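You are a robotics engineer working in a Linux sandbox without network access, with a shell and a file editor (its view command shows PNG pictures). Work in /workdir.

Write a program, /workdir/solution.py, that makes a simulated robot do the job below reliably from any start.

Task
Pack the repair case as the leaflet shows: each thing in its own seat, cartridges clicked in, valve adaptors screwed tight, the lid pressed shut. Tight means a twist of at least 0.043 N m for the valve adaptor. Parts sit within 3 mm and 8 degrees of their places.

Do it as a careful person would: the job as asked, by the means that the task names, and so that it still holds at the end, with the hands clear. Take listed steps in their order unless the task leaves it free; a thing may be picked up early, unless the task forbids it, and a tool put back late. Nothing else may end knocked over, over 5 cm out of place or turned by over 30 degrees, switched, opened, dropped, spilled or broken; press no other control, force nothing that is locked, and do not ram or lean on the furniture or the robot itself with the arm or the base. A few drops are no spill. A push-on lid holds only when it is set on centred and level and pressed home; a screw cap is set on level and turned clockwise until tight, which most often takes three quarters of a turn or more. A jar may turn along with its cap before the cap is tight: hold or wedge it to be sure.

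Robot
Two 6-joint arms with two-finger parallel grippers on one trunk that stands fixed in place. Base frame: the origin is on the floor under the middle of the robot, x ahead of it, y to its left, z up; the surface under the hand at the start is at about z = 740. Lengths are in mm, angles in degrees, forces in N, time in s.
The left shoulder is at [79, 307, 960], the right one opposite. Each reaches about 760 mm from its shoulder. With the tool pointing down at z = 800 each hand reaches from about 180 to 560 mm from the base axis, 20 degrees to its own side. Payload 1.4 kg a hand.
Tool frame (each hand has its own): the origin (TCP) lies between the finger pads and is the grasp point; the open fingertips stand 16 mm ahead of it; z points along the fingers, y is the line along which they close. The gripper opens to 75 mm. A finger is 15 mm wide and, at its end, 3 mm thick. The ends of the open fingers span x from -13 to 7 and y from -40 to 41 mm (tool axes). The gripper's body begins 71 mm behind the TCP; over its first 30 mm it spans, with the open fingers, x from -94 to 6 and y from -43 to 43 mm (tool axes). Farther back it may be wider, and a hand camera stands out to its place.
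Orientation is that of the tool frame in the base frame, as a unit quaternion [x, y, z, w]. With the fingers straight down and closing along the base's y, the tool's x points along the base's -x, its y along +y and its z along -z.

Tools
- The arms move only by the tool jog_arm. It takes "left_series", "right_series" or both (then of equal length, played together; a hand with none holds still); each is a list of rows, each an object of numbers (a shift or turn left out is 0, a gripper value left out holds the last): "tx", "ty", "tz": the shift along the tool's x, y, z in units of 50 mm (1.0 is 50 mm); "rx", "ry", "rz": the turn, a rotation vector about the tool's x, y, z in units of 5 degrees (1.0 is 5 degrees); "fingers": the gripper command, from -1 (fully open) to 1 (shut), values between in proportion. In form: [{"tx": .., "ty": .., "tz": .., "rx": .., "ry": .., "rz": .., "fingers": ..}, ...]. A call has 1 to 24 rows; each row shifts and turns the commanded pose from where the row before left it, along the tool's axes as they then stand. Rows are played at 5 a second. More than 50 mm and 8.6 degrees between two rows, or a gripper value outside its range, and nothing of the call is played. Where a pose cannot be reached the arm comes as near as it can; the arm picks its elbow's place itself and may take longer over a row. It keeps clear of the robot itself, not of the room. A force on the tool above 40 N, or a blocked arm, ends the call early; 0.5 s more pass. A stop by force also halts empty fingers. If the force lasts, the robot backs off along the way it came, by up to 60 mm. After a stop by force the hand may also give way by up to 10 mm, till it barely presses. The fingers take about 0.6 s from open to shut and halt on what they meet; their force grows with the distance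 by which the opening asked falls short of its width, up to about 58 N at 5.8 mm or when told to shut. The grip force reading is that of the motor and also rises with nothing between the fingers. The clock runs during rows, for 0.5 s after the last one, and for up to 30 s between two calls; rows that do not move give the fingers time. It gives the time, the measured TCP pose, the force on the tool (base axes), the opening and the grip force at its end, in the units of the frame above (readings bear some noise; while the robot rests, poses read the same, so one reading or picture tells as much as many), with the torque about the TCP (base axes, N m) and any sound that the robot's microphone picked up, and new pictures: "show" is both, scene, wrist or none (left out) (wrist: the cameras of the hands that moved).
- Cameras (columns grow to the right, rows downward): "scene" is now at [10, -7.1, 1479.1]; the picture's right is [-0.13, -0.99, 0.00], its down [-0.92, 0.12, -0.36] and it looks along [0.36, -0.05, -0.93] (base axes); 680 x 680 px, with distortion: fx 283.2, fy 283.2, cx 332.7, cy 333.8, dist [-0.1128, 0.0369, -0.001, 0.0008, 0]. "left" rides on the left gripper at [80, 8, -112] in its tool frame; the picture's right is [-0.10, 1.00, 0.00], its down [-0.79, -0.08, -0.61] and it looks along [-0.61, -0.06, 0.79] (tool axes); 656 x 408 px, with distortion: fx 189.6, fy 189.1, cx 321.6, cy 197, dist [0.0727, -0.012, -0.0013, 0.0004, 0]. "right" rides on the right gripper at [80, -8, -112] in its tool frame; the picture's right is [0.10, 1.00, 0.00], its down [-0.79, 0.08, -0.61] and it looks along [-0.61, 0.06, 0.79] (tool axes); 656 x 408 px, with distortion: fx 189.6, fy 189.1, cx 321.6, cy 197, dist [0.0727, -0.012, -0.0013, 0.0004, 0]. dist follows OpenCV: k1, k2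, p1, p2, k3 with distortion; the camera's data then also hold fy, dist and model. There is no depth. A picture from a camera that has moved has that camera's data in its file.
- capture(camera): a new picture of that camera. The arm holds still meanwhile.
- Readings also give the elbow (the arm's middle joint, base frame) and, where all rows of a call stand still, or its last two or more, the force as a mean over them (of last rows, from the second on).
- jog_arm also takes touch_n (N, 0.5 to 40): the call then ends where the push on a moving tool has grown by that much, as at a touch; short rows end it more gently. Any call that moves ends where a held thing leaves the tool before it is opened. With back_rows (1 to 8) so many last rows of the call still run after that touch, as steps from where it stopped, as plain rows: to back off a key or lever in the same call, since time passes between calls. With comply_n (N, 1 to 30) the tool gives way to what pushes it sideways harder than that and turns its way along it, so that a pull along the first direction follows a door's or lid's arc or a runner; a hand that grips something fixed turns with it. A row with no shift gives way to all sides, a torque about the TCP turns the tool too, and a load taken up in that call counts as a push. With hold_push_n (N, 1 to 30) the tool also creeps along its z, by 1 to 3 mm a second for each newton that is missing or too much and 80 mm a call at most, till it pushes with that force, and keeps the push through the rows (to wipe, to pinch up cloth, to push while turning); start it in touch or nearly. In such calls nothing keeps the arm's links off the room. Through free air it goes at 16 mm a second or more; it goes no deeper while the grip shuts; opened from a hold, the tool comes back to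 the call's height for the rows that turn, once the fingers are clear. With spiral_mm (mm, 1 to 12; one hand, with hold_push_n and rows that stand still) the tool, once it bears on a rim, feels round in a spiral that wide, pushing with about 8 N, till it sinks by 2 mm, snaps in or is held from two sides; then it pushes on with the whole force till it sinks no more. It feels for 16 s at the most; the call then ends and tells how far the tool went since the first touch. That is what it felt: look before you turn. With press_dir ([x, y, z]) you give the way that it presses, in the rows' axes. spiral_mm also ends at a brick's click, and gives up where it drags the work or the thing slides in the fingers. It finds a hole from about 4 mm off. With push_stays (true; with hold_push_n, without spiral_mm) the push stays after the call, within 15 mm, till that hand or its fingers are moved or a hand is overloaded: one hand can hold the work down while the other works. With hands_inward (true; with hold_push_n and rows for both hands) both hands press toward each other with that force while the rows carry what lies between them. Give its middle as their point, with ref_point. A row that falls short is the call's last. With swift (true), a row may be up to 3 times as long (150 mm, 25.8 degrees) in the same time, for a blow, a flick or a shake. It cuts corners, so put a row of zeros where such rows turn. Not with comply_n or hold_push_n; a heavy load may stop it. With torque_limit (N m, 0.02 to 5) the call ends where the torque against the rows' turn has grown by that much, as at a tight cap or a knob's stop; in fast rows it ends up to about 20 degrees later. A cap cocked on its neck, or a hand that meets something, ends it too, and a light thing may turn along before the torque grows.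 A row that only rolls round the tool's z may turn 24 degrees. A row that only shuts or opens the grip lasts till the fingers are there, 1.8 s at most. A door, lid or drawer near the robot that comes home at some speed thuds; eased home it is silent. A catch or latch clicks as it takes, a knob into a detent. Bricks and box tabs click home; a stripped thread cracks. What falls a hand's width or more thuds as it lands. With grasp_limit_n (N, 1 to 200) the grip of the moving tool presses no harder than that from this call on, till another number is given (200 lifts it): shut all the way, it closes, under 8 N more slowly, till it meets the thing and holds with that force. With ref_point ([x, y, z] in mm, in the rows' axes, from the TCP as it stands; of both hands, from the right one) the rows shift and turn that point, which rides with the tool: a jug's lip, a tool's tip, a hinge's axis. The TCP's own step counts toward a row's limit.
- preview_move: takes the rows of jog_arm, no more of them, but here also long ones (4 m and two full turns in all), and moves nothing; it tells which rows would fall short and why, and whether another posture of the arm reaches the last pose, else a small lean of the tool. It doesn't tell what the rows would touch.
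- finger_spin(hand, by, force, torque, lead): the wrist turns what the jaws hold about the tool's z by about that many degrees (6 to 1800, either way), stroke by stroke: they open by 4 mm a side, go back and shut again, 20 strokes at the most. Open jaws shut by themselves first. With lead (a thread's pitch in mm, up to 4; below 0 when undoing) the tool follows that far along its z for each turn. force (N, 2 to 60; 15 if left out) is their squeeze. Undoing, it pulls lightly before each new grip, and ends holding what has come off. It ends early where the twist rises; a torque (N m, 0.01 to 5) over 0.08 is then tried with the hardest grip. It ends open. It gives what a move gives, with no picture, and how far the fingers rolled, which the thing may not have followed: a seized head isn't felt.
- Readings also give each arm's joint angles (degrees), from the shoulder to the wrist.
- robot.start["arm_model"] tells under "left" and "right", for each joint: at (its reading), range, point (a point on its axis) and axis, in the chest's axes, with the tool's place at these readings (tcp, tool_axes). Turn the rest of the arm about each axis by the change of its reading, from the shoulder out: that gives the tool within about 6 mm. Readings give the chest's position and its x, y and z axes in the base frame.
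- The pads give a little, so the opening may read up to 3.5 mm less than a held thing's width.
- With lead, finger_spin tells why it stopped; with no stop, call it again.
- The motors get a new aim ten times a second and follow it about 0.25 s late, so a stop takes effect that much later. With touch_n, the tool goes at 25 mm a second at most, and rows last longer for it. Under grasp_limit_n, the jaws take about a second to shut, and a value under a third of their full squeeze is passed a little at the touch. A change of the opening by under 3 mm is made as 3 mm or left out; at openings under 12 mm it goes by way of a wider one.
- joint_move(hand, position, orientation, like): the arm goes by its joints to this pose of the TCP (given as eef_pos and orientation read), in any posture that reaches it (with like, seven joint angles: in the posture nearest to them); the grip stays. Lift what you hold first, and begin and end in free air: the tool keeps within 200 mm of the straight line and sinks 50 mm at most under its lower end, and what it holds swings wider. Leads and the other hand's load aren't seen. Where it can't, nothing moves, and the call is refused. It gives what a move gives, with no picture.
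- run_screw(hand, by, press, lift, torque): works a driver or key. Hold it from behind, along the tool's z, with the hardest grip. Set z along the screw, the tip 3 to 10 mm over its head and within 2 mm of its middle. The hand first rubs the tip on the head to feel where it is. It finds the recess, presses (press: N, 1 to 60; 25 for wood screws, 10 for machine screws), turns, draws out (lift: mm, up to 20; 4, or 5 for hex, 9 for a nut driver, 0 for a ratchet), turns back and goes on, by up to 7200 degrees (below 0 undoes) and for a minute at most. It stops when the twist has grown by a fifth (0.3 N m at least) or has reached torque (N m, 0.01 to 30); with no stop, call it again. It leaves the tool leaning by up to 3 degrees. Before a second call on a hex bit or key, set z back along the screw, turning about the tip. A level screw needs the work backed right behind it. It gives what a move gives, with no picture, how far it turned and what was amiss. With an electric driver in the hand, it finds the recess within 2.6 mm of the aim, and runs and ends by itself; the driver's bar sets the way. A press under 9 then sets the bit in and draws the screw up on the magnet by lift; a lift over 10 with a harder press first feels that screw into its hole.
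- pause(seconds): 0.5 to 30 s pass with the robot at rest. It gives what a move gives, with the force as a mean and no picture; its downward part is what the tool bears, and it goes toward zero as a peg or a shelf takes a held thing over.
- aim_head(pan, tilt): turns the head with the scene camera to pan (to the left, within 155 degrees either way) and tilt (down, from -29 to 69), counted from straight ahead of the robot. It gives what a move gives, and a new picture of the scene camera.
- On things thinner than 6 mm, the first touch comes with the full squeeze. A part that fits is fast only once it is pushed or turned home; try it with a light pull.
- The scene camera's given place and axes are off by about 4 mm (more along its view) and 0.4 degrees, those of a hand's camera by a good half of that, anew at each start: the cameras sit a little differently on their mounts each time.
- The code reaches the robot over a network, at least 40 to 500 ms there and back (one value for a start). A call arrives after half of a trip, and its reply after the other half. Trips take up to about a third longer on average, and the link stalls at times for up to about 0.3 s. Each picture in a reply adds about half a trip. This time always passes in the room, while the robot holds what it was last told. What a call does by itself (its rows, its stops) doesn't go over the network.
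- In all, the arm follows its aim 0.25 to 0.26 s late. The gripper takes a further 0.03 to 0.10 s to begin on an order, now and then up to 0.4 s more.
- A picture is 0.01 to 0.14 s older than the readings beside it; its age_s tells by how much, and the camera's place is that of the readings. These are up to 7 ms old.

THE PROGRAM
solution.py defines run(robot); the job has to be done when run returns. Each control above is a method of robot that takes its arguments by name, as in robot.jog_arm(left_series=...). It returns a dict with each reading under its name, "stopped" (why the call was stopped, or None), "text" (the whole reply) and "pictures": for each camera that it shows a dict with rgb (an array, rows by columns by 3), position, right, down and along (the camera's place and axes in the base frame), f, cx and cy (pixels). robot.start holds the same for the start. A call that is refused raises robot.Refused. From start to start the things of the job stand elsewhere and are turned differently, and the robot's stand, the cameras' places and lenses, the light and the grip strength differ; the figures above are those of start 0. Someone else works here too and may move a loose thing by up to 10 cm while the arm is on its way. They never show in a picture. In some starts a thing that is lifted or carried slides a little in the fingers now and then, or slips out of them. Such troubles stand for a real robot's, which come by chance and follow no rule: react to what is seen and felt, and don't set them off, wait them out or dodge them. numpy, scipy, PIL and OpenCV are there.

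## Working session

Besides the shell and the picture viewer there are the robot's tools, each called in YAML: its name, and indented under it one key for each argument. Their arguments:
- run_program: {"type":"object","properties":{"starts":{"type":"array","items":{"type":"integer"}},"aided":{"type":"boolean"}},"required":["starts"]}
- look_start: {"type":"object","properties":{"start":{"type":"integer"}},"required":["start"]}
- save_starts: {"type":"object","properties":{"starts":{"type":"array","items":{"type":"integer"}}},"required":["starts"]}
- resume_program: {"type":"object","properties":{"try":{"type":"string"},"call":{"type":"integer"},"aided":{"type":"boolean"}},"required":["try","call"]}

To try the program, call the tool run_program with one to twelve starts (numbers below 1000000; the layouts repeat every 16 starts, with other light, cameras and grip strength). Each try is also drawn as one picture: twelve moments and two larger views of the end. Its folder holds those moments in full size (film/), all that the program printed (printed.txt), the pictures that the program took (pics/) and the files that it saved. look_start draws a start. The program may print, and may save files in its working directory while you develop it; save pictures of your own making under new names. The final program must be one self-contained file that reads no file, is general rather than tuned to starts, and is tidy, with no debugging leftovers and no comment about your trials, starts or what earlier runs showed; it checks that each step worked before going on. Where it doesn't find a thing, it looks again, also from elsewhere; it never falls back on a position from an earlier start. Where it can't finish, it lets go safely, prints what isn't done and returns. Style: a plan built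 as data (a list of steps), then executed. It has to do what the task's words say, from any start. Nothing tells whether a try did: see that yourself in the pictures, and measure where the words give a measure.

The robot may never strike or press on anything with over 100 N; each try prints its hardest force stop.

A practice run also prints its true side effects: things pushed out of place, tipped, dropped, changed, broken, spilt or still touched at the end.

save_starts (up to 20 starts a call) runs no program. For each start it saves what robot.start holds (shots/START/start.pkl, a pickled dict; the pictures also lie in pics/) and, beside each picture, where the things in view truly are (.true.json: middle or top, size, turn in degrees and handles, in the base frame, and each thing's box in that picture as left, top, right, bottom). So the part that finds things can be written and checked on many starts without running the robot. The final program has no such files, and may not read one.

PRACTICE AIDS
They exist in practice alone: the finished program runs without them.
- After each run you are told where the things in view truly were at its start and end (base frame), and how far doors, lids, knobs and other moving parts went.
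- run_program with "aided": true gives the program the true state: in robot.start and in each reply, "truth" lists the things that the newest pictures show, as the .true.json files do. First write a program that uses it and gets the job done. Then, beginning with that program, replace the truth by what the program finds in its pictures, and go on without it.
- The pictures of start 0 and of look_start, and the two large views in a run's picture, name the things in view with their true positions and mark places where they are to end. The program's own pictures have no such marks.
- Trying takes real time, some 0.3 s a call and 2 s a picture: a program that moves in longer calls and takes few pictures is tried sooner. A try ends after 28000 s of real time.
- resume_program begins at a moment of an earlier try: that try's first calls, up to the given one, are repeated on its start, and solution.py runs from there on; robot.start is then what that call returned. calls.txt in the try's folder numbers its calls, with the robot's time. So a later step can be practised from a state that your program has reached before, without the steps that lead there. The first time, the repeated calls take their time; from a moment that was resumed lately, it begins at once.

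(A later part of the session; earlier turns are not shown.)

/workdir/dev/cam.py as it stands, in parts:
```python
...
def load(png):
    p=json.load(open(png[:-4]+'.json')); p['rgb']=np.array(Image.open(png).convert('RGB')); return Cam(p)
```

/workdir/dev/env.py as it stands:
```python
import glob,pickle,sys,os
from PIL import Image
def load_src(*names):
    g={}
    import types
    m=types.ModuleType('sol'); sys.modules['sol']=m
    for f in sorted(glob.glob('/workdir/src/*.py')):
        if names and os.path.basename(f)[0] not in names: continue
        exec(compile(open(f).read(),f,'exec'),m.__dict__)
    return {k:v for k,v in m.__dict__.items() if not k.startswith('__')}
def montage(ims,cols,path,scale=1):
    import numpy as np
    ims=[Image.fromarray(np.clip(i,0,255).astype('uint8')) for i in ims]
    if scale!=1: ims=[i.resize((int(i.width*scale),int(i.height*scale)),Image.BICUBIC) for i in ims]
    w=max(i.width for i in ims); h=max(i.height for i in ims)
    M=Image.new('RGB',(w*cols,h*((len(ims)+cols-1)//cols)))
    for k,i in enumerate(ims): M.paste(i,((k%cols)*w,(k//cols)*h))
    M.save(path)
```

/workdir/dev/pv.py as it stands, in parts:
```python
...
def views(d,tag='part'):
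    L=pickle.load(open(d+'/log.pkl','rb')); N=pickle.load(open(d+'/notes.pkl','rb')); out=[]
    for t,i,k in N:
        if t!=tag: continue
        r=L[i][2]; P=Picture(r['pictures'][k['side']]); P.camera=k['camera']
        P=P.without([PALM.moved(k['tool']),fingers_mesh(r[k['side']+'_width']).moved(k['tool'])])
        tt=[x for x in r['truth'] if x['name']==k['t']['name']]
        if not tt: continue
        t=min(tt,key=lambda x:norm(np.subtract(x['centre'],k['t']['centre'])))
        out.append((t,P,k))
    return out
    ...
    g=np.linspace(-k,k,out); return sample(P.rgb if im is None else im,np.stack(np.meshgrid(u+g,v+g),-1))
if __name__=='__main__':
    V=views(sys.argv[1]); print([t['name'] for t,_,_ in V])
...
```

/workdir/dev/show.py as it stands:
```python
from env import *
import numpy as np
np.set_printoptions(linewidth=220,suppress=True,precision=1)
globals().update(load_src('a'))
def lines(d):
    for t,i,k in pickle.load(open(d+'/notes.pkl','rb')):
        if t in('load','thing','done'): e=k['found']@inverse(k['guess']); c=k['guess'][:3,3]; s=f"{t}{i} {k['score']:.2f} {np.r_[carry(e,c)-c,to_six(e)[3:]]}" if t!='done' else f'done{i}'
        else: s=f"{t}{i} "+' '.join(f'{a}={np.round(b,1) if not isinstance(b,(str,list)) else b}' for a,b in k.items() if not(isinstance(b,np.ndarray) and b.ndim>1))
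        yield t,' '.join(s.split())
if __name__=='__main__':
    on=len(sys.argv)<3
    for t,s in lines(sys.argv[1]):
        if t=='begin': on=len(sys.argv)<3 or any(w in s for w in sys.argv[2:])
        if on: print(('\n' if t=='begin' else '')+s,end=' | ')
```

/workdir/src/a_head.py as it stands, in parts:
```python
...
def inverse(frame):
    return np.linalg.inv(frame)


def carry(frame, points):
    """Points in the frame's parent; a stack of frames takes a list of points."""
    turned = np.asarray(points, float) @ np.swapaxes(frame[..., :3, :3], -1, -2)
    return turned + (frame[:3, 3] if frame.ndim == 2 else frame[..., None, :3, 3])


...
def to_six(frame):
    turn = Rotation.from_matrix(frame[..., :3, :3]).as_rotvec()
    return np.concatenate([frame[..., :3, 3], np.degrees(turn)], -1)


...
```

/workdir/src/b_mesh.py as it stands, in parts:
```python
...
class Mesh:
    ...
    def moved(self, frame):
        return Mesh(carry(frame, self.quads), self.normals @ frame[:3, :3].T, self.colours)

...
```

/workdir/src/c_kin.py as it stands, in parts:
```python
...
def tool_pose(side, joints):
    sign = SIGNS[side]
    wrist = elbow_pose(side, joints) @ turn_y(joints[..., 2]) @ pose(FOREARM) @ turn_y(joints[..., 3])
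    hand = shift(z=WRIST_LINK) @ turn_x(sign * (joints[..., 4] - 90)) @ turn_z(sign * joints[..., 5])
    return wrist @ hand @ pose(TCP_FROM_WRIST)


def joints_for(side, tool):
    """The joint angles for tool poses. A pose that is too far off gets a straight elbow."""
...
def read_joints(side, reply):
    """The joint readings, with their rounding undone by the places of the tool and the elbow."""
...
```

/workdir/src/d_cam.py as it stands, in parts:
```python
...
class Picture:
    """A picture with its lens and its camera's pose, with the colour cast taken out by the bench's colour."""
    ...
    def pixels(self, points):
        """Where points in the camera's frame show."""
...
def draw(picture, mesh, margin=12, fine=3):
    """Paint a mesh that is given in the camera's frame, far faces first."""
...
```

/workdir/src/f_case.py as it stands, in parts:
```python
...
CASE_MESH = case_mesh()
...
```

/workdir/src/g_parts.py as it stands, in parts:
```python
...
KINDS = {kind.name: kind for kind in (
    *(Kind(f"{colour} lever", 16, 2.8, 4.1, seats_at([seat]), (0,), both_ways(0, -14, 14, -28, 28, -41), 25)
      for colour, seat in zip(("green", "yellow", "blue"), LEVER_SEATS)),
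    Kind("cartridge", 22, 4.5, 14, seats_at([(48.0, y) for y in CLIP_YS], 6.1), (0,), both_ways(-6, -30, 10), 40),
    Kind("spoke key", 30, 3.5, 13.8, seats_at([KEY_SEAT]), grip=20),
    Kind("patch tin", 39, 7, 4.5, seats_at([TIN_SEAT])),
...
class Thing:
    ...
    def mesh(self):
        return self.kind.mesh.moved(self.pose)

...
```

View /workdir/runs/015_start0/film.png

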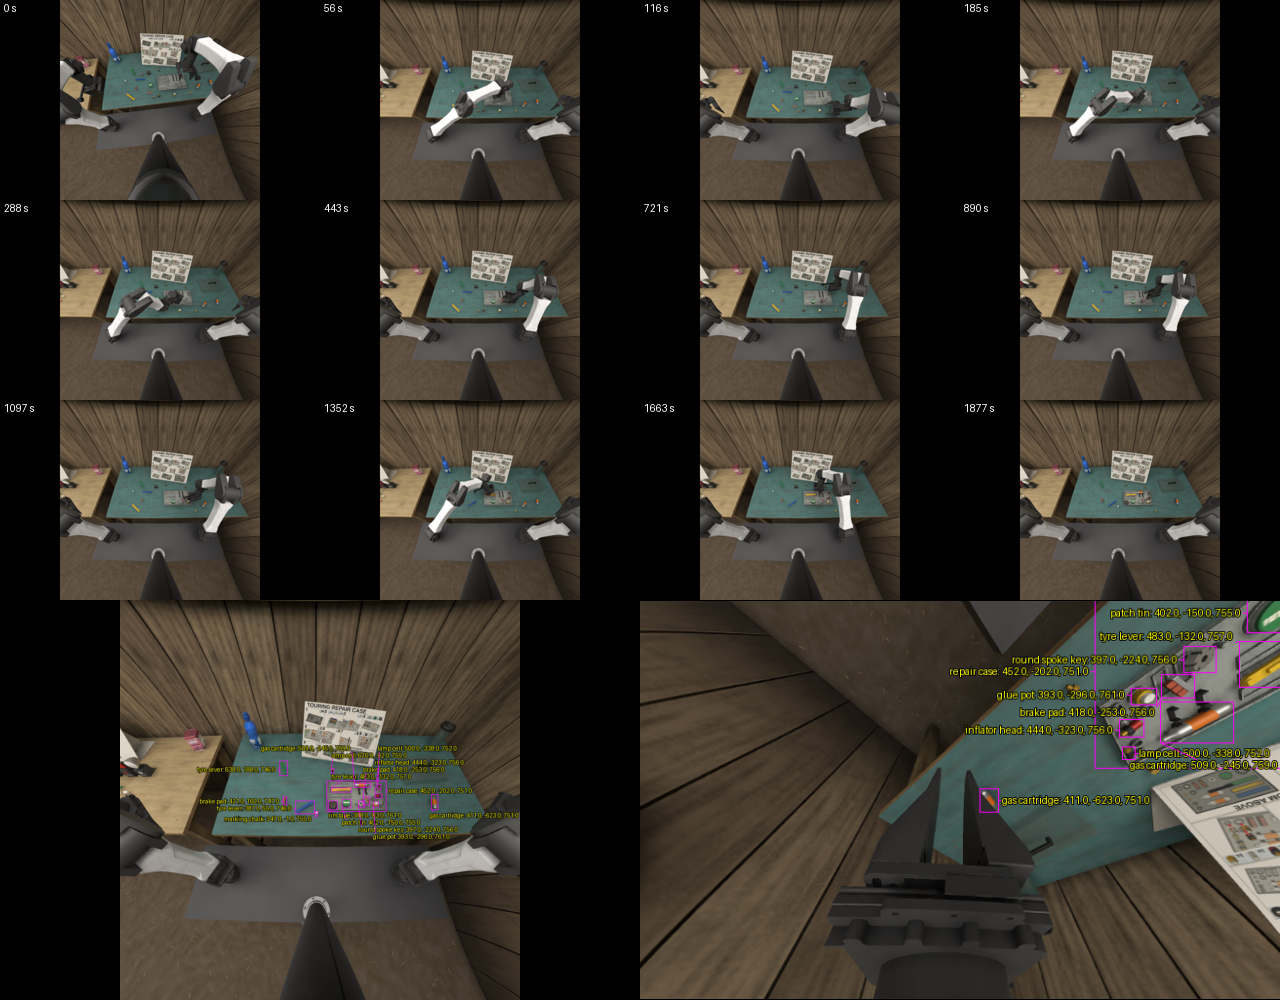

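```bash
cd /workdir/dev; cat pv.py; cat > ov.py <<'E'
from env import *
import numpy as np, cv2
np.set_printoptions(linewidth=220,suppress=True,precision=1)
globals().update(load_src())
_C={}
def load_run(d):
    if d not in _C: _C.clear(); _C[d]=(pickle.load(open(d+'/log.pkl','rb')),pickle.load(open(d+'/notes.pkl','rb')))
    return _C[d]
def pic_at(log,i,side):
    for j in range(i,-1,-1):
        r=log[j][2]
        if isinstance(r,dict) and side in r.get('pictures',{}): return Picture(r['pictures'][side]),r
def outline(img,P,mesh,col,Z,lo):
    Q=object.__new__(Picture); vars(Q).update(vars(P)); Q.matrix=P.matrix.copy(); Q.matrix[:2]*=Z; Q.matrix[:2,2]+=(Z-1)/2-np.array(lo)*Z; Q.height,Q.width=img.shape[:2]
    d=draw(Q,mesh.moved(inverse(P.camera)),2,1)
    if d is None: return
    g=(d.colour.sum(2)/3+200*d.cover).astype(np.float32); e=(np.abs(cv2.Sobel(g,-1,1,0,ksize=1))+np.abs(cv2.Sobel(g,-1,0,1,ksize=1)))>22
    e=e&(d.cover>0.5)
    img[d.window][e]=0.4*img[d.window][e]+0.6*np.array(col)
def tile(P,centre,meshes,half=55,Z=3,text='',gamma=0.75):
    c=P.pixels(carry(inverse(P.camera),centre)); lo=np.clip(np.rint(c-half).astype(int),0,[P.width-2*half,P.height-2*half])
    img=cv2.resize(P.rgb[lo[1]:lo[1]+2*half,lo[0]:lo[0]+2*half],None,fx=Z,fy=Z,interpolation=cv2.INTER_CUBIC); img=255*(np.clip(img,0,255)/255)**gamma
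    for m,col in meshes: outline(img,P,m,col,Z,lo)
    img=np.clip(img,0,255).astype(np.uint8); cv2.putText(img,text,(3,13),0,0.45,(255,255,0),1); return img
def tiles(d,ids,case=False,half=55,Z=3,raw=False):
    log,notes=load_run(d); out=[]
    for t,i,k in notes:
        if i in ids and 'camera' in k:
            P,r=pic_at(log,i,k['side']); P.camera=k['camera']; K=KINDS[k['kind']]
            ms=[(K.mesh.moved(k['found']),(255,0,255))]+([(CASE_MESH.moved(k['case']),(0,255,255))] if case and 'case' in k else [])
            c=carry(k['found'],K.centre)
            if raw: out.append(tile(P,c,[],half,Z,f"{t}{i}"))
            out.append(tile(P,c,ms,half,Z,f"{t}{i} {k['score']:.2f}"))
    return out
if __name__=='__main__':
    a=sys.argv; ids=[int(x) for x in a[2:] if x.isdigit()]
    montage(tiles(a[1],ids,'case' in a,raw='raw' in a),4,'/workdir/v/ov.png')
E
python3 ov.py ../runs/015_start0 62 64 70 173 176 183 291 294 raw
```

```text
from env import *
globals().update(load_src())
np.set_printoptions(linewidth=200,suppress=True,precision=1)
def views(d,tag='part'):
    L=pickle.load(open(d+'/log.pkl','rb')); N=pickle.load(open(d+'/notes.pkl','rb')); out=[]
    for t,i,k in N:
        if t!=tag: continue
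        r=L[i][2]; P=Picture(r['pictures'][k['side']]); P.camera=k['camera']
        P=P.without([PALM.moved(k['tool']),fingers_mesh(r[k['side']+'_width']).moved(k['tool'])])
        tt=[x for x in r['truth'] if x['name']==k['t']['name']]
        if not tt: continue
        t=min(tt,key=lambda x:norm(np.subtract(x['centre'],k['t']['centre'])))
        out.append((t,P,k))
    return out
def crop(P,c,size,im=None,out=200):
    s=carry(inverse(P.camera),c); u,v=P.pixels(s); k=size*190/s[2]*.5
    g=np.linspace(-k,k,out); return sample(P.rgb if im is None else im,np.stack(np.meshgrid(u+g,v+g),-1))
if __name__=='__main__':
    V=views(sys.argv[1]); print([t['name'] for t,_,_ in V])
    montage([crop(P,np.array(t['centre']),max(t['size'])*1.1+45) for t,P,k in V],9,'../v/a.png')
```

View /workdir/v/ov.png

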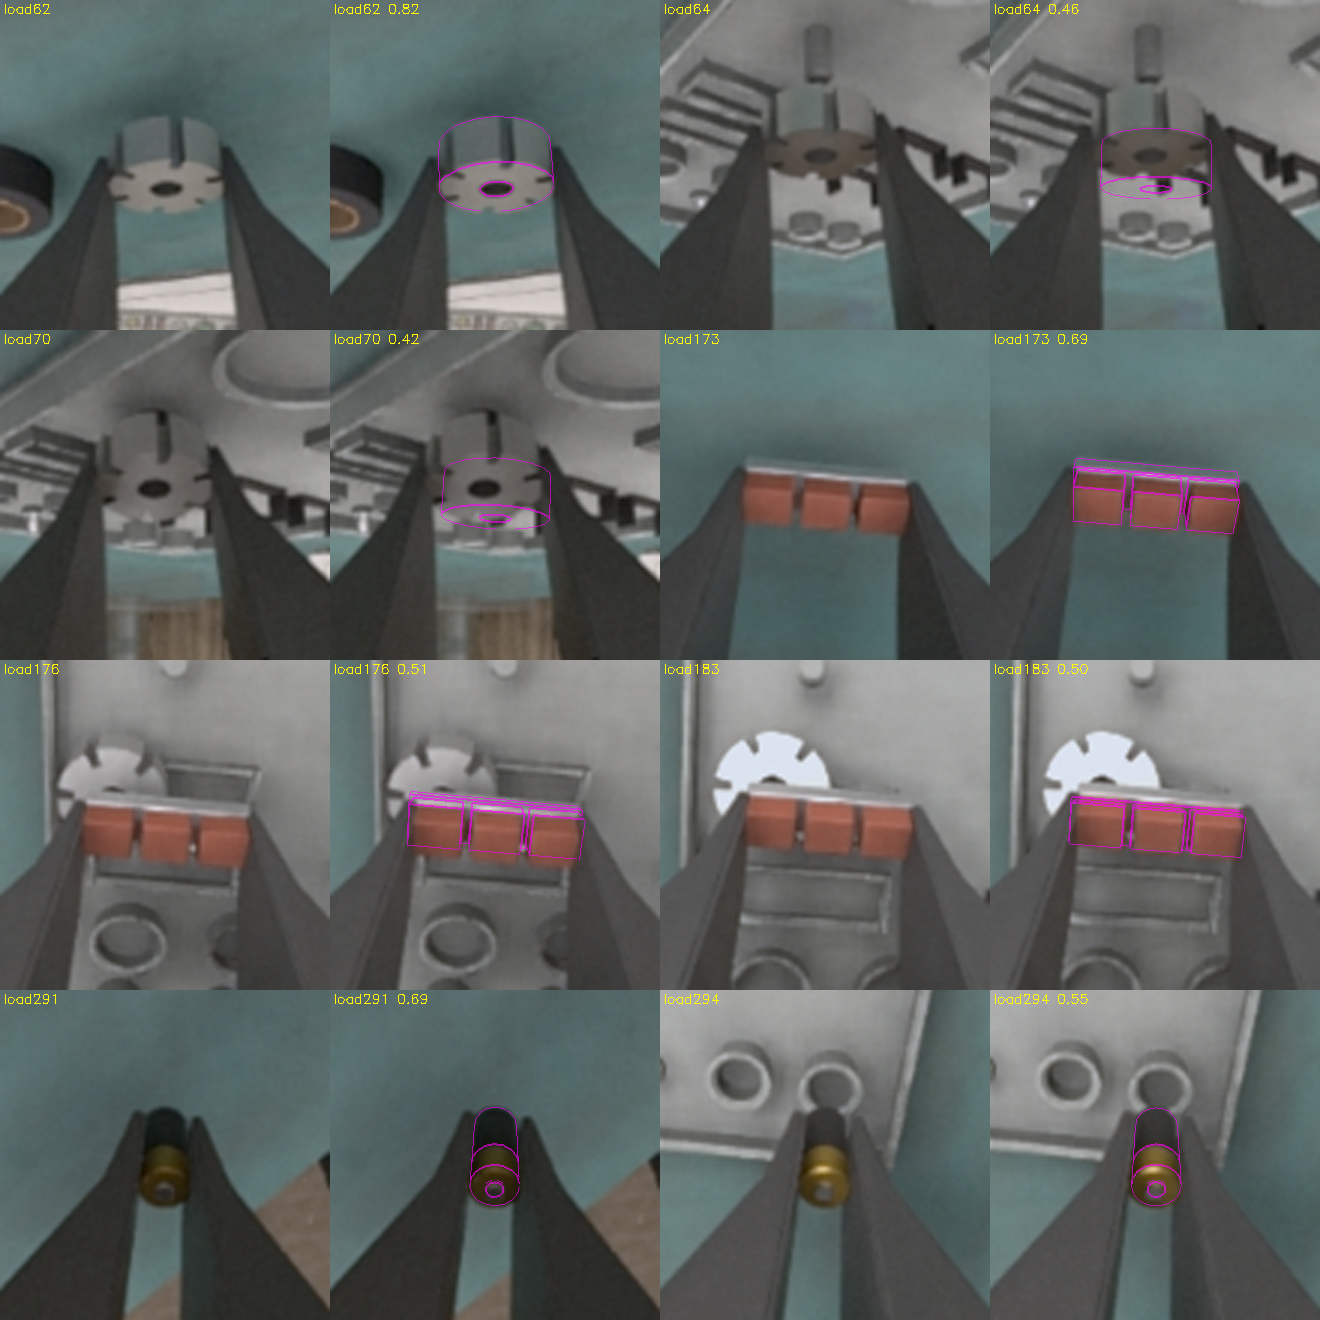

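```bash
cd /workdir; for d in runs/010* runs/011*; do echo $d $(stat -c '%y' $d/film.png | cut -c12-19) $(stat -c '%y' $d/solution.py | cut -c12-19) $(tail -1 $d/printed.txt); done; sed -n 285,312p runs/015_start0/calls.txt | cut -c1-150; cd dev; python3 show.py ../runs/015_start0 inflator glue lever cartridge tape chalk | cut -c1-1500; python3 -c "import mujoco" 
```

```text
runs/010_start0 00:00:00 21:45:04 real 7 cpu 1
runs/010_start1 00:00:00 21:45:21 real 7 cpu 0
runs/010_start2 00:00:00 21:45:23 real 8 cpu 1
runs/010_start3 00:00:00 21:45:05 real 7 cpu 1
runs/010_start4 00:00:00 21:45:03 real 7 cpu 1
runs/010_start5 00:00:00 21:45:04 real 8 cpu 1
runs/010_start6 00:00:00 21:45:23 real 7 cpu 1
runs/010_start7 00:00:00 21:45:22 real 36 cpu 1
runs/011_start10 00:00:00 21:46:19 real 7 cpu 1
runs/011_start11 00:00:00 21:46:38 real 8 cpu 1
runs/011_start12 00:00:00 21:46:38 real 8 cpu 1
runs/011_start13 00:00:00 21:46:23 real 7 cpu 1
runs/011_start14 00:00:00 21:46:40 real 8 cpu 1
runs/011_start15 00:00:00 21:46:22 real 8 cpu 1
runs/011_start8 00:00:00 21:46:40 real 9 cpu 1
runs/011_start9 00:00:00 21:46:23 real 8 cpu 1
285 632.5 s jog_arm
286 634.1 s jog_arm
287 635.7 s jog_arm
288 637.4 s jog_arm
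289 640.8 s jog_arm
290 643.5 s jog_arm
291 644.4 s jog_arm
292 650.0 s jog_arm
293 654.4 s jog_arm
294 655.2 s jog_arm
295 658.2 s jog_arm
296 659.8 s jog_arm
297 661.4 s jog_arm
298 663.3 s jog_arm
299 664.9 s jog_arm
300 665.8 s jog_arm
301 668.4 s jog_arm
302 670.0 s jog_arm
303 671.7 s jog_arm
304 673.4 s jog_arm
305 675.0 s jog_arm
306 675.9 s jog_arm
307 678.5 s jog_arm
308 680.1 s jog_arm
309 681.8 s jog_arm
310 683.4 s jog_arm
311 685.1 s jog_arm
312 685.9 s jog_arm

begin388 kind=inflator head | thing392 0.95 [ 2.9 5.4 -0.1 0. 0. 0. ] | touch396 rise=0.6 | thing397 0.73 [-1.1 4.5 -7.8 0. 0. -0. ] | shut402 opening=20.1 off=[-0.1 0.1 20.7 -0.1 -0. 90. ] | load404 0.70 [-2.2 2.7 0. 3.2 1.9 -0. ] | load407 0.56 [-0. -0.5 -0. -2.1 -0.5 0. ] | over407 off=[ 4.9 2.8 20.3 2. -1.1 0.7] gap=12.9 | load413 0.48 [-1.7 3.9 2.2 0.6 0.7 0. ] | over413 off=[ 0.3 -3.1 11.2 -1. -1.2 -0.1] gap=3.8 | load418 0.55 [ 1.3 -3. 0.1 -1.3 -0.5 -0. ] | over418 off=[-1.8 4.5 10. 1.6 -0.9 -0.1] gap=2.6 | load423 0.44 [-0.9 2.1 -0. 0.3 0.1 -0. ] | over423 off=[ 0.4 -3.4 11.5 -0.3 -1. 0.2] gap=4.3 | load428 0.59 [ 1. -2. 0.1 -0.2 -0.3 0. ] | over428 off=[-4.3 4.2 10.1 1.4 -0.1 0.1] gap=2.8 | load433 0.49 [-0. 0.6 -0. 0.3 -0.1 0. ] | over433 off=[-3.9 0.2 10.9 0.2 0.1 0. ] gap=3.8 | load437 0.47 [-1.9 4. 2.5 2.2 1.3 0. ] | over437 off=[ 0.2 -3.8 13.1 -2.2 -1.4 0.1] gap=5.6 | load442 0.52 [ 1.8 -3.6 1.1 -5. -2.3 0. ] | over442 off=[-1.3 2.5 13.5 3.9 -0.4 -0.1] gap=5.8 | load448 0.53 [ 0.3 0.2 0.6 -0.6 -0.9 0. ] | over448 off=[-4.4 2.6 14.7 0.3 0.6 0.1] gap=7.5 | sunk453 gap=2.4 off=[-2.9 -2.1 9.7 -1.5 0.2 -0.2] | load456 0.76 [-0.8 -1. 0.1 0.3 0.6 0. ] | over456 off=[-0.7 -2.4 9.3 -2.4 -0.4 -0.3] gap=1.8 | load461 0.76 [-0.4 0.3 0.1 0.5 0.7 0. ] | over461 off=[-0.5 -2.6 9.4 -3. -1. -0.4] gap=1.9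 | load467 0.72 [-0.4 1.1 0.1 2.2 0.9 0. ] | over467 off=[-0.6 -2.5 9.4 -2.3 -0.5 0.3] gap=1.9 | load472 0.70 [-0.3 0.3 0.1 0.5 0.5 0. ] | over472 off=[-0.4 -2.6 9.5 -3. -0.8 0.3
begin497 kind=glue pot | thing501 0.89 [ 0.7 3.1 0.8 0. -0. -0. ] | touch505 rise=1.6 | thing506 0.85 [ 1. 0.4 -0.9 0. -0. 0. ] | shut510 opening=19.2 off=[ 0.3 0.1 18.6 0.7 -0.6 150. ] | load512 0.83 [-0.5 2.3 0. 1.4 -0.9 -0. ] | load515 0.81 [-0.3 0. 0.2 0.4 0.2 -0. ] | over515 off=[-5.4 4.4 23.9 0.6 0.1 -0.1] gap=16.8 | load521 0.70 [-0.4 1. 0.1 2. 0.5 -0. ] | over521 off=[ 0.3 -2.5 9.1 -1.7 -2.2 -0.1] gap=1.6 | load526 0.83 [ 0.1 -1. -0. -2.1 -0.2 0. ] | over526 off=[-2.8 3.4 7.9 1. 0.2 -0.1] gap=0.8 | load531 0.74 [ 0.1 0.7 0.1 1.1 -0.1 0. ] | over531 off=[-0.8 -2.3 8.6 -1.4 -1.2 -0.2] gap=1.3 | load536 0.66 [-0.6 2.5 0.5 5. 1.3 -0. ] | over536 off=[ 1.9 -1.6 8.9 -3.4 -5.8 -0.2] gap=0.7 | load541 0.68 [-0.2 1.1 0.2 2.3 0.5 -0. ] | over541 off=[ 0.2 -2.2 8.8 -1.5 -2.5 0.1] gap=1.3 | load544 0.77 [ 1.1 -3.1 -0.2 -5.8 -2. -0. ] | over544 off=[-4.3 0.5 8.2 1.5 3.5 0.1] gap=0.6 | load550 0.72 [ 0.1 -0. -0.1 -0.5 -0.3 -0. ] | over550 off=[-1.9 -1.5 8.8 0. 0.2 0.2] gap=1.7 | sunk555 gap=-8.4 off=[ 0.2 0.1 -1.3 0.6 -0.4 0.2] | press557 F=4 z=-1.2 text=[] | done560 | 
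begin560 kind=blue lever | thing565 0.79 [ 2.7 4. -2.3 -0. 0. 0.2] | touch569 rise=2.4 | thing570 0.74 [-2. -5.9 2.2 -0. 0. -0.5] | shut580 opening=15.3 off=[ 0.1 0.7 10. 0.5 0.7 0.1] | load582 0.82 [-0.1 0.6 1.7 -2.1 0.2 -0.9] | thing596 0.71 [ 2.5 1.6 1.8 -0. -0. -0. ] | touch601 rise=-0.1 | thing602 0.68 [-0.6 0.1 2.8 -0. -0. 0.2] | shut616 opening=15.3 off=[ 1.5 -2.9 8.5 0.1 -0.8 179.6] | load618 0.74 [-0.7 0.2 1. 0.4 0.3 0. ] | trouble618 why=the blue lever cannot get to its seat as it is held | 
begin620 kind=yellow lever | thing625 0.85 [-0.5 -1. -0.5 -0. 0. 0.1] | touch629 rise=3.5 | thing630 0.81 [-2.3 -3.5 1.7 0. -0. 0.3] | shut635 opening=15.0 off=[-14. 1. 11. 0.6 -37.3 -0.1] | load637 0.85 [-2.4 -1.9 -0. -0.2 0.2 -0.6] | load640 0.67 [-0.2 2.1 -0.4 2. 0.2 -0. ] | over640 off=[-4.1 -2.6 24.4 -0.7 3.1 0.9] gap=17.5 | load646 0.77 [-0.2 -0.4 -0. -0. -0. -0.3] | over646 off=[ 0.1 6.1 7.3 0.8 -0.6 0.1] gap=2.6 | load652 0.77 [-0. 0. 0.1 -0.1 0.2 0.1] | over652 off=[ 3.4 -2. 7. -0.4 -0.6 -0.4] gap=2.4 | load657 0.63 [ 0.1 0.1 0.1 -0. 0.1 0.2] | over657 off=[-0.2 1.3 5.2 0.2 0.4 0.5] gap=0.7 | load662 0.65 [0.1 0.6 0.1 0. 0.1 0.1] | over662 off=[ 1.2 0.3 4. 0.2 -0.4 -0.1] gap=-0.4 | load668 0.70 [ 0. -0.9 -0.1 -0.1 0.2 0.1] | over668 off=[-0.1 0.1 3.8 -0.3 0.1 0.1] gap=-0.4 | load674 0.69 [-0. -0.4 -0.1 -0.1 0.1 0. ] | over674 off=[ 1.1 0.6 3.5 -0.2 -0.4 0.1] gap=-1.0 | load678 0.72 [ 0. -0.3 -0.1 -0.1 0.2 0.1] | over678 off=[ 0.9 -0.1 3.6 -0.4 -0.4 0. ] gap=-0.9 | load684 0.68 [-0.1 0.7 0.2 0.1 0. -0.1] | over684 off=[ 0.6 0.6 6.5 0.1 -0.3 -0.1] gap=2.1 | sunk685 gap=-0.9 off=[ 0.4 0.3 3.4 0. -0.2 -0.1] | load688 0.71 [-0. -0.3 -0.3 -0.3 0.1 -0. ] | over688 off=[ 0.8 0.6 3.8 -0.1 -0.5 -0.1] gap=-0.8 | load694 0.70 [ 0. 0.2 -0. 0. 0.1 0. ] | over694 off=[ 0.4 0.1 4.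 -0.4 -0.3 0.1] gap=-0.4 | load698 0.65 [-0. 0.3 0.1 0. 0. -0. ] | over698 off=[ 0.3 0.8 5.9 -0.2 -0.4 -0.1] gap=1.5 | sunk703 gap=-0.9 off=[-0.1 -0.2 3.5 -0.6 -0.3 -0. ] | load706 0.70 [ 0.1 -0.7 -0.4 -0.5
begin729 kind=cartridge | thing734 0.70 [-4.4 -4.9 -6.5 -0. -0. -1. ] | touch739 rise=6.3 | thing740 0.80 [ 1.2 4. 1. -0. 0. 0.4] | shut745 opening=21.0 off=[ -6.1 -0.2 10.7 -0.2 0.5 180. ] | load747 0.58 [ 0.3 0.8 0.3 0.2 0.5 -0.2] | load750 0.57 [ 0.1 -0.9 1.1 -0.1 -0.8 -0.2] | over750 off=[-6.3 0.5 28.9 0.4 0.3 0.2] gap=15.1 | load756 0.60 [ 0.5 -1. 0.3 -2.3 -0. 0.1] | over756 off=[ 7.1 -1. 6.3 0.3 -2.7 -0.4] gap=-8.9 | load762 0.50 [-0.1 -0.4 0.4 -0.2 -0.1 -0. ] | over762 off=[ 0.6 -0.2 9.6 0.2 -0.6 -0.2] gap=-4.5 | load768 0.50 [ 1.1 -4. 4. -2.5 -1.1 0.1] | over768 off=[ 2.9 -0.6 11.1 1.2 -2.4 0.3] gap=-4.0 | load774 0.53 [ 0.3 -3.8 4.1 -1.7 -0.2 0.1] | over774 off=[ 3.9 -0.6 16.3 0.5 -2.1 -0.1] gap=1.4 | load779 0.54 [-0.1 -1.6 2. -0.5 -0.6 0.5] | over779 off=[ 4.8 -0.1 17.3 1.3 -2.3 0.7] gap=2.3 | load784 0.53 [-0.1 0. 0.1 0.1 -0.1 0.3] | over784 off=[ 4.9 -0.2 17.4 1.5 -2.1 0.8] gap=2.5 | load789 0.53 [-0.1 0.1 0.2 0.5 -0.1 0.3] | over789 off=[ 4.8 -0.3 17.5 1.6 -1.6 0.8] gap=2.9 | load794 0.52 [-0.1 0.1 0.2 0.5 -0.1 0.4] | over794 off=[ 4.8 -0.4 17.8 1.9 -1.1 0.8] gap=3.5 | load799 0.52 [-0.2 -0.2 0.4 0.2 -0.1 0.3] | over799 off=[ 5.5 -0. 17.4 2.2 -0.8 0.3] gap=3.3 | load804 0.54 [-0.1 -0.2 0.4 0.1 -0. 0.3] | over804 off=[ 5.8 -0. 17.5 2.2 -0.5 0.4] gap=3.5 | load809 0.52 [-0.1 -0.4 0.5 -0.2 -0. 0.2] | over809 off=[ 6.3 -0.1 17.8 2.3 -0.6 0.4] gap=3.7 | load815 0.50 [-0.1 0.1 0.1 0.3 -0.1 0.3] | over815 off=[ 6.9 0. 17.6 0.4 -0.7 0.2] gap=3.5 | load821 0.49 [ 0. 0.4 
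begin840 kind=rim tape | thing846 0.88 [ 5.6 3.3 -1. -0. -0. 0. ] | touch851 rise=-1.2 | thing852 0.74 [ 1.1 -7.9 -1.9 0. 0. 0. ] | shut863 opening=39.0 off=[ -0.4 -0.1 11. -0. -30.5 -0. ] | load865 0.54 [ 5.3 -3.3 -5.3 0.9 0.4 0. ] | trouble867 why=the case is not where it was | 
begin869 kind=chalk | thing872 0.90 [ 2.6 0.5 -1.6 -0. 0. 0. ] | touch877 rise=5.3 | thing878 0.83 [-1.7 -1.1 -0.7 -0. 0. 0. ] | shut882 opening=11.1 off=[ -0.2 -0.3 17.6 0. -0.7 -59.8] | load884 0.55 [-0.1 2.8 -0.1 0.3 0.1 0. ] | thing898 0.94 [ 3.7 6.2 1.8 0. 0. -0. ] | touch902 rise=0.5 | thing903 0.72 [-3. 3.1 -3.3 0. 0. -0. ] | shut909 opening=11.1 off=[ -1.1 0.1 18.8 -1.2 0.2 119.9] | load911 0.29 [-1.8 1.9 -0.4 10.4 5.2 -0. ] | trouble911 why=the chalk does not show in the fingers | 
```

```bash
cd /workdir/dev; cat > a1.py <<'E'
from ov import *
d='../runs/015_start0'; log,notes=load_run(d); prev=None
for t,i,k in notes:
    if t=='load' and prev=='shut' or t=='thing':
        K=KINDS[k['kind']]; T=inverse(k['tool']); a=carry(T@k['guess'],K.centre); b=carry(T@k['found'],K.centre)
        print(t,i,k['side'],k['kind'],round(k['score'],2),'guess',a,'found',b,'d',b-a,'rot',to_six(T@k['found']@inverse(T@k['guess']))[3:])
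    prev=t
montage(tiles(d,[130,137,284,291,397,404,852,865,903,911,878,884],half=40,Z=4),4,'/workdir/v/ov.png')
E
python3 a1.py
```

```text
thing 48 left spoke key 0.7 guess [19.6  3.6 46.9] found [20.9  8.6 46.6] d [ 1.3  5.  -0.3] rot [ 0.  0. -0.]
thing 54 left spoke key 0.78 guess [-1.4  2.  11.5] found [-0.2 -4.8 10.2] d [ 1.2 -6.9 -1.3] rot [-0.  0.  0.]
load 62 left spoke key 0.82 guess [ 2.7 -0.  11.8] found [ 2.   0.4 12. ] d [-0.7  0.4  0.3] rot [ 0.  1. -0.]
thing 125 right patch tin 0.8 guess [-5.2 -0.9 56.8] found [-7.9  3.9 60.5] d [-2.7  4.8  3.7] rot [-0. -0. -0.]
thing 130 right patch tin 0.8 guess [-1.5 -2.6  7.7] found [ 3.6 -3.1 10. ] d [ 5.2 -0.6  2.3] rot [-0. -0. -0.]
load 137 right patch tin 0.59 guess [-1.5  0.  13.5] found [-8.2  0.8 16.3] d [-6.7  0.8  2.7] rot [-0.2 -4.   0.1]
thing 160 right brake pad 0.75 guess [ 1.8  0.6 56.5] found [-6.   5.7 58.5] d [-7.8  5.1  2. ] rot [ 0.  -0.   0.7]
thing 165 right brake pad 0.74 guess [0.9 0.2 8.7] found [2.  0.3 9.3] d [1.  0.2 0.6] rot [ 0.  -0.   0.2]
load 173 right brake pad 0.69 guess [-0.7  0.  14.9] found [-0.9  0.6 14.9] d [-0.2  0.6 -0.1] rot [ 0.1 -4.6  0. ]
thing 279 right lamp cell 0.97 guess [-3.2 -6.5 45.1] found [ -6.  -12.   42.8] d [-2.8 -5.6 -2.3] rot [0. 0. 0.]
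thing 284 right lamp cell 0.72 guess [-1.6 -1.3  1.1] found [-3.5 -1.6  3.9] d [-2.  -0.4  2.8] rot [ 0. -0.  0.]
load 291 right lamp cell 0.69 guess [-1.1  0.  10.2] found [-3.5  0.8 10.1] d [-2.5  0.8 -0.1] rot [ 0.3 -2.3  0. ]
thing 392 right inflator head 0.95 guess [-4.7 -9.5 43.9] found [ -7.9 -14.7  43.9] d [-3.2 -5.2 -0. ] rot [-0. -0. -0.]
thing 397 right inflator head 0.73 guess [-3.6 -4.2  1.4] found [-8.1 -5.5  9.1] d [-4.6 -1.4  7.7] rot [ 0. -0. -0.]
load 404 right inflator head 0.7 guess [-0.9 -0.  13.2] found [-3.4  0.6 13.2] d [-2.5  0.6 -0. ] rot [-0.  -3.7  0. ]
thing 501 right glue pot 0.89 guess [-4.1 -2.  49. ] found [-7.2 -2.2 48.1] d [-3.1 -0.2 -0.8] rot [ 0. -0.  0.]
thing 506 right glue pot 0.85 guess [-3.4 -3.5  0.7] found [-4.  -4.4  1.7] d [-0.5 -0.9  0.9] rot [ 0. -0. -0.]
load 512 right glue pot 0.83 guess [-1.2  0.  10.6] found [-3.   1.1 10.7] d [-1.8  1.1  0. ] rot [ 0.7 -1.5  0. ]
thing 565 left blue lever 0.79 guess [-4.3  1.8 53.5] found [-8.5 -0.6 55.7] d [-4.2 -2.4  2.2] rot [ 0.   0.  -0.2]
thing 570 left blue lever 0.74 guess [ 0.7 -3.4 10. ] found [ 6.7 -1.7  7.8] d [ 6.   1.7 -2.2] rot [0.  0.  0.5]
load 582 left blue lever 0.82 guess [-1.  -0.  11.1] found [-1.8  0.1  9.4] d [-0.8  0.1 -1.7] rot [-0.1  2.1  0.9]
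thing 596 right blue lever 0.71 guess [ 4.1 -0.9 55.8] found [ 3.9 -3.9 54. ] d [-0.2 -3.  -1.8] rot [-0.  0.  0.]
thing 602 right blue lever 0.68 guess [ 1.4  3.2 10.3] found [0.9 3.6 7.5] d [-0.4  0.4 -2.8] rot [-0.  -0.  -0.2]
load 618 right blue lever 0.74 guess [-2.5  0.   9.7] found [-2.9  0.5  8.7] d [-0.4  0.5 -1. ] rot [-0.1 -0.5 -0. ]
thing 625 left yellow lever 0.85 guess [12.6 -5.8 49.4] found [13.8 -6.1 49.1] d [ 1.2 -0.3 -0.3] rot [-0.1  0.  -0.1]
thing 630 left yellow lever 0.81 guess [-12.4  -6.1  20.5] found [-10.   -6.8  16.6] d [ 2.3 -0.7 -3.9] rot [-0.2  0.  -0.2]
load 637 left yellow lever 0.85 guess [-9.3  0.  19.6] found [-6.9  0.5 17.8] d [ 2.4  0.5 -1.8] rot [0.3 0.3 0.5]
thing 734 right cartridge 0.7 guess [ 1.4  0.8 48.8] found [ 0.8 -5.7 55.3] d [-0.6 -6.6  6.5] rot [-0. -0.  1.]
thing 740 right cartridge 0.8 guess [2.4 3.3 5.3] found [4.4 6.9 4.3] d [ 2.1  3.7 -1. ] rot [ 0.  -0.  -0.4]
load 747 right cartridge 0.58 guess [5.2 0.  7.2] found [5.4 0.8 6.8] d [ 0.2  0.8 -0.3] rot [0.2 0.5 0.2]
thing 846 left rim tape 0.88 guess [33.1  4.9 52.4] found [31.1 10.7 54.8] d [-2.   5.8  2.4] rot [-0. -0.  0.]
thing 852 left rim tape 0.74 guess [10.1  0.   2.2] found [ 6.7 -6.   6.6] d [-3.4 -6.   4.4] rot [-0.  0.  0.]
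load 865 left rim tape 0.54 guess [ 0.2 -0.  10.3] found [-2.7  0.1 18. ] d [-2.9  0.1  7.7] rot [-0.5  0.9  0.3]
thing 872 left chalk 0.9 guess [ 2.5  1.7 55. ] found [ 2.9  4.3 56.5] d [0.5 2.6 1.6] rot [ 0. -0. -0.]
thing 878 left chalk 0.83 guess [-0.3 -1.1  1.1] found [-1.3 -2.9  1.8] d [-1.1 -1.8  0.7] rot [ 0. -0. -0.]
load 884 left chalk 0.55 guess [-0.8  0.  10.1] found [ 1.9 -0.1 10.2] d [ 2.7 -0.1  0.1] rot [ 0.1  0.3 -0. ]
thing 898 right chalk 0.94 guess [ 5.5 -2.1 55.8] found [ 1.9 -8.4 54.1] d [-3.5 -6.3 -1.8] rot [-0. -0.  0.]
thing 903 right chalk 0.72 guess [ 0.3 -1.5  1.1] found [-3.8 -0.5  4.4] d [-4.1  1.   3.3] rot [-0. -0. -0.]
load 911 right chalk 0.29 guess [-0.5 -0.  11.3] found [ 0.   0.8 12.1] d [0.5 0.8 0.7] rot [  0.7 -11.6  -0. ]
```

View /workdir/v/ov.png

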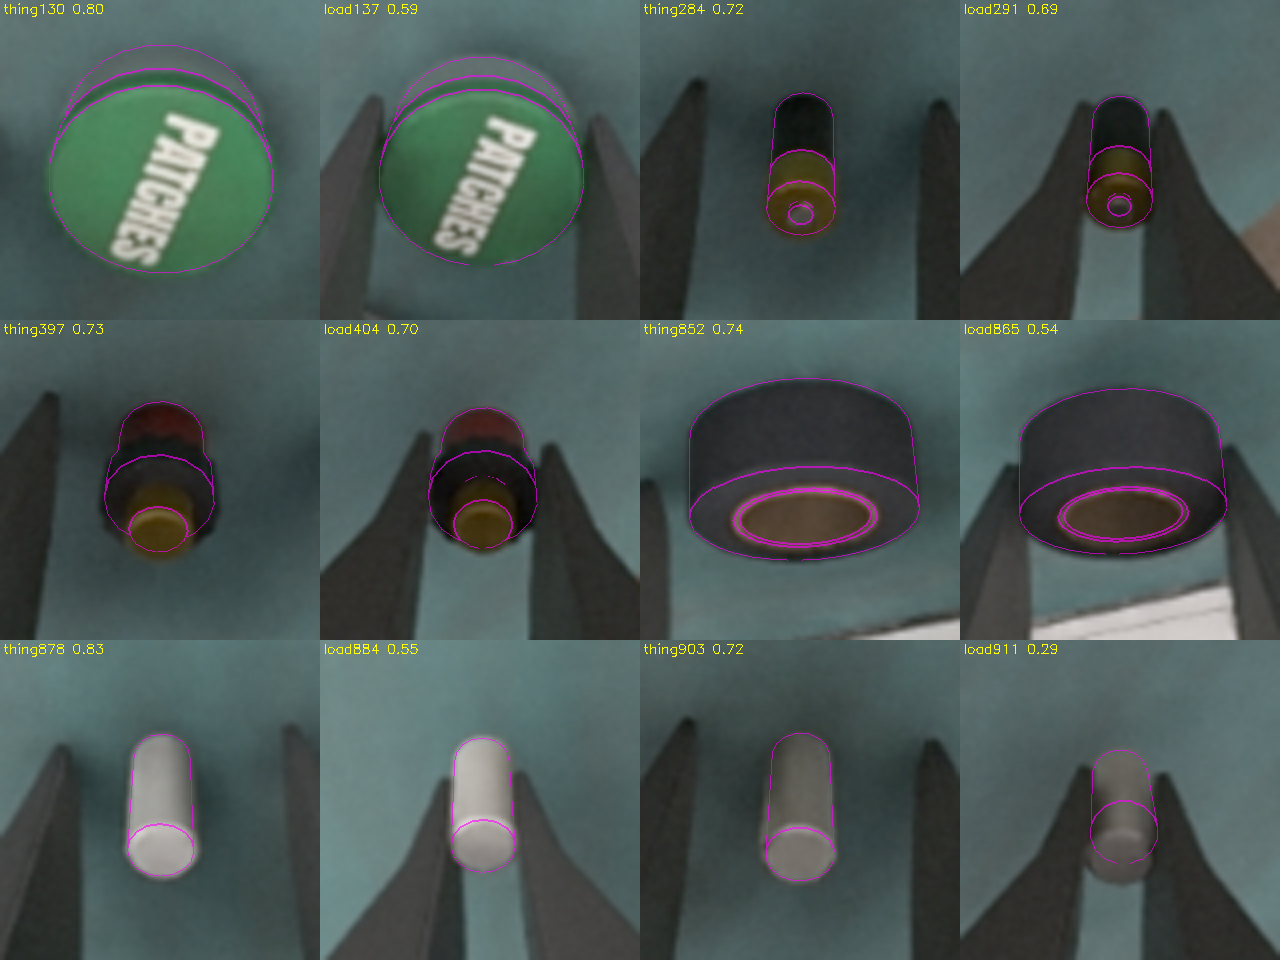

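```bash
cd /workdir/dev; cat > a2.py <<'E'
from ov import *
np.set_printoptions(precision=2)
d='../runs/015_start0'; log,notes=load_run(d); last=None
for t,i,k in notes:
    if t=='begin': print(k['kind']); last=None
    if t=='load' and any(t2=='over' and i2==i for t2,i2,_ in notes):
        s=k['side']; q=read_joints(s,log[i][2]); C=inverse(k['case'])@k['tool']
        if last is not None and (int(sys.argv[1])<i<int(sys.argv[2])):
            q0,C0,case0=last
            T0=tool_pose(s,q0); T1=T0@inverse(C0)@C
            dv=joints_for(s,T1)-joints_for(s,T0)
            print(i,'dq',q-q0,'vis-dq',dv-(q-q0),'case mv',to_six(inverse(case0)@k['case'])[[0,1,5]])
        last=(q,C,k['case'])
E
python3 a2.py 390 720
```

```text
spoke key
patch tin
brake pad
lamp cell
inflator head
413 dq [-0.56  2.83 -0.96 -1.27 -2.21  0.01] vis-dq [-0.1  -0.02 -0.29  0.19 -0.06  0.09] case mv [-0.4  -0.41  0.08]
418 dq [-0.01  0.02 -0.06 -0.78  1.01 -0.  ] vis-dq [ 0.01  0.01 -0.01  0.19  0.01 -0.  ] case mv [-0.77  0.68 -0.03]
423 dq [-0.13 -0.01  0.    0.81 -1.48 -0.4 ] vis-dq [ 0.11  0.03  0.03 -0.05  0.03 -0.03] case mv [ 1.7   1.39 -0.17]
428 dq [ 0.08  0.04 -0.01 -1.23  1.11  0.2 ] vis-dq [-0.07  0.02 -0.13  0.08 -0.06 -0.05] case mv [-0.7  -1.73  0.11]
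433 dq [-0.1   0.06 -0.03  0.52 -0.95  0.  ] vis-dq [ 0.08 -0.06  0.08 -0.21  0.02 -0.01] case mv [ 0.52 -0.73  0.  ]
437 dq [ 0.03  0.04 -0.04  0.52  0.44 -0.01] vis-dq [-0.04  0.02 -0.03  0.16  0.02  0.  ] case mv [ 0.09  1.83 -0.01]
442 dq [ 0.06 -0.01 -0.04 -0.33  0.77  0.11] vis-dq [-0.03 -0.01  0.02  0.06 -0.13  0.08] case mv [-0.46 -0.82  0.06]
448 dq [-1.82  2.29 -2.81  2.39 -4.19 -2.3 ] vis-dq [ 0.01 -0.06 -0.2   0.08  0.07  0.03] case mv [-0.38 -0.87 -0.06]
456 dq [-0.18  1.   -0.07  0.42 -1.76 -0.01] vis-dq [-0.1   0.1  -0.06  0.05 -0.1  -0.03] case mv [ 0.61  1.86 -0.04]
461 dq [-0.11  0.07 -0.06  0.08  0.16  0.11] vis-dq [ 0.12 -0.08  0.05 -0.07 -0.08  0.04] case mv [-0.08 -0.32  0.04]
467 dq [ 0.91 -1.71  2.03 -2.38  2.2   0.4 ] vis-dq [ 0.12  0.02  0.12 -0.04  0.25  0.06] case mv [ 1.82 -0.23 -0.27]
472 dq [-0.04 -0.03  0.02 -0.02  0.12  0.1 ] vis-dq [-0.01  0.04 -0.03  0.02 -0.15 -0.14] case mv [-0.2   0.18  0.02]
478 dq [ 0.79 -1.63  2.02 -2.26  2.01  0.59] vis-dq [-0.03 -0.01  0.17 -0.18  0.14  0.08] case mv [ 0.47  0.13 -0.1 ]
484 dq [ 1.12 -1.6   1.69 -1.82  3.2   1.6 ] vis-dq [ 0.03  0.01  0.12 -0.08  0.01 -0.05] case mv [0.49 1.4  0.09]
490 dq [ 1.24 -1.14  1.19 -1.69  2.77  1.2 ] vis-dq [-0.06  0.04  0.04 -0.03 -0.   -0.07] case mv [ 0.02 -1.05 -0.06]
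glue pot
521 dq [ 0.6   2.18  1.17 -3.54 -1.2   0.59] vis-dq [-0.03  0.07 -0.09 -0.12 -0.03 -0.04] case mv [ 1.04 -0.02 -0.14]
526 dq [ 0.01  0.03 -0.02  0.27  1.5  -0.09] vis-dq [-0.06  0.   -0.02  0.06  0.09  0.06] case mv [-1.28  1.51  0.06]
531 dq [-0.04  0.06  0.02 -0.47 -1.48 -0.01] vis-dq [-0.01 -0.02  0.07 -0.12 -0.12 -0.04] case mv [ 0.77 -0.62  0.02]
536 dq [-0.09  0.08 -0.04  0.27  0.29  0.01] vis-dq [ 0.05 -0.03 -0.02  0.14  0.04 -0.01] case mv [ 0.29  0.93 -0.05]
541 dq [ 3.28 -1.79  1.8  -1.89  6.11  2.9 ] vis-dq [-0.12  0.16  0.04 -0.17  0.01 -0.16] case mv [ 0.8  -0.19 -0.02]
544 dq [-0.09  0.03  0.   -0.11  0.5  -0.1 ] vis-dq [ 0.07 -0.02  0.01  0.01  0.08  0.02] case mv [-0.23 -0.3  -0.05]
550 dq [-1.65  1.5  -2.08  2.32 -3.73 -1.7 ] vis-dq [ 0.01 -0.07 -0.04  0.09 -0.12  0.13] case mv [-0.29  0.18  0.1 ]
blue lever
yellow lever
646 dq [-0.77 -0.26  6.2  -9.16 -2.22 -0.29] vis-dq [-0.17  0.31 -0.69  0.5  -0.29 -0.26] case mv [ 2.19 -4.27 -0.35]
652 dq [ 0.42 -0.03  0.02  0.7  -0.57  0.29] vis-dq [ 0.15 -0.24  0.45 -0.26  0.11  0.04] case mv [-2.    4.16  0.47]
657 dq [-0.04 -0.11  0.28 -0.11  1.39 -0.1 ] vis-dq [ 0.01  0.15 -0.27  0.17 -0.02  0.05] case mv [ 0.35 -1.55 -0.3 ]
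662 dq [-0.01 -0.09  0.84 -1.06 -0.81 -0.39] vis-dq [-0.   -0.06  0.11 -0.1   0.   -0.  ] case mv [-0.65  0.4   0.22]
668 dq [ 0.01  0.1  -0.41  0.79  0.31 -0.  ] vis-dq [-0.07 -0.   -0.01  0.06 -0.01 -0.05] case mv [ 1.71 -0.51 -0.15]
674 dq [ 0.01 -0.22  0.61 -0.78 -0.12  0.01] vis-dq [-0.03  0.1  -0.17  0.11 -0.05 -0.03] case mv [-0.65 -0.77  0.03]
678 dq [-0.03 -0.29  0.5  -0.1  -0.08 -0.2 ] vis-dq [ 0.04  0.01 -0.   -0.03  0.08  0.09] case mv [-0.6   0.62  0.04]
684 dq [ 0.05 -0.07 -0.44  0.35  0.42 -0.21] vis-dq [ 0.04 -0.3   0.57 -0.38 -0.06  0.05] case mv [-0.51  1.31  0.09]
688 dq [-0.01  0.15  0.3  -0.48 -0.    0.1 ] vis-dq [ 0.01  0.16 -0.29  0.24  0.02 -0.1 ] case mv [ 0.02 -0.15 -0.02]
694 dq [ 0.04  0.05 -0.19  0.29  0.09  0.1 ] vis-dq [-0.01 -0.05  0.05 -0.03 -0.    0.09] case mv [0.3  0.92 0.04]
698 dq [-0.   -0.18 -0.12  0.22  0.09 -0.2 ] vis-dq [-0.02  0.13 -0.18  0.08 -0.1  -0.12] case mv [-0.36 -0.75  0.09]
706 dq [-0.04  0.06  0.21 -0.02 -0.08  0.19] vis-dq [ 0.01  0.07 -0.14  0.07  0.11  0.13] case mv [ 0.13 -0.8  -0.21]
712 dq [ 0.2   0.17 -0.89  1.43  0.79 -0.49] vis-dq [-0.01 -0.25  0.47 -0.33 -0.03  0.02] case mv [0.27 1.56 0.1 ]
716 dq [ 0.07 -0.12  0.38 -0.62  0.09 -0.1 ] vis-dq [-0.01  0.04 -0.1   0.08  0.   -0.11] case mv [0.05 0.22 0.02]
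cartridge
rim tape
chalk
```

```bash
cd /workdir/dev; cat > a1.py <<'E'
from ov import *
d='../runs/015_start0'; log,notes=load_run(d)
ims=[]
for t,i,k in notes:
    if t=='load' and i in (300,306,312,324,336,346,359,381,448,456,550,149):
        P,r=pic_at(log,i,k['side']); P.camera=k['camera']
        ims.append(tile(P,carry(k['tool'],[-1,0,15]),[],40,4,str(i)))
montage(ims,4,'/workdir/v/ov.png')
E
python3 a1.py
```

```text
(no output)
```

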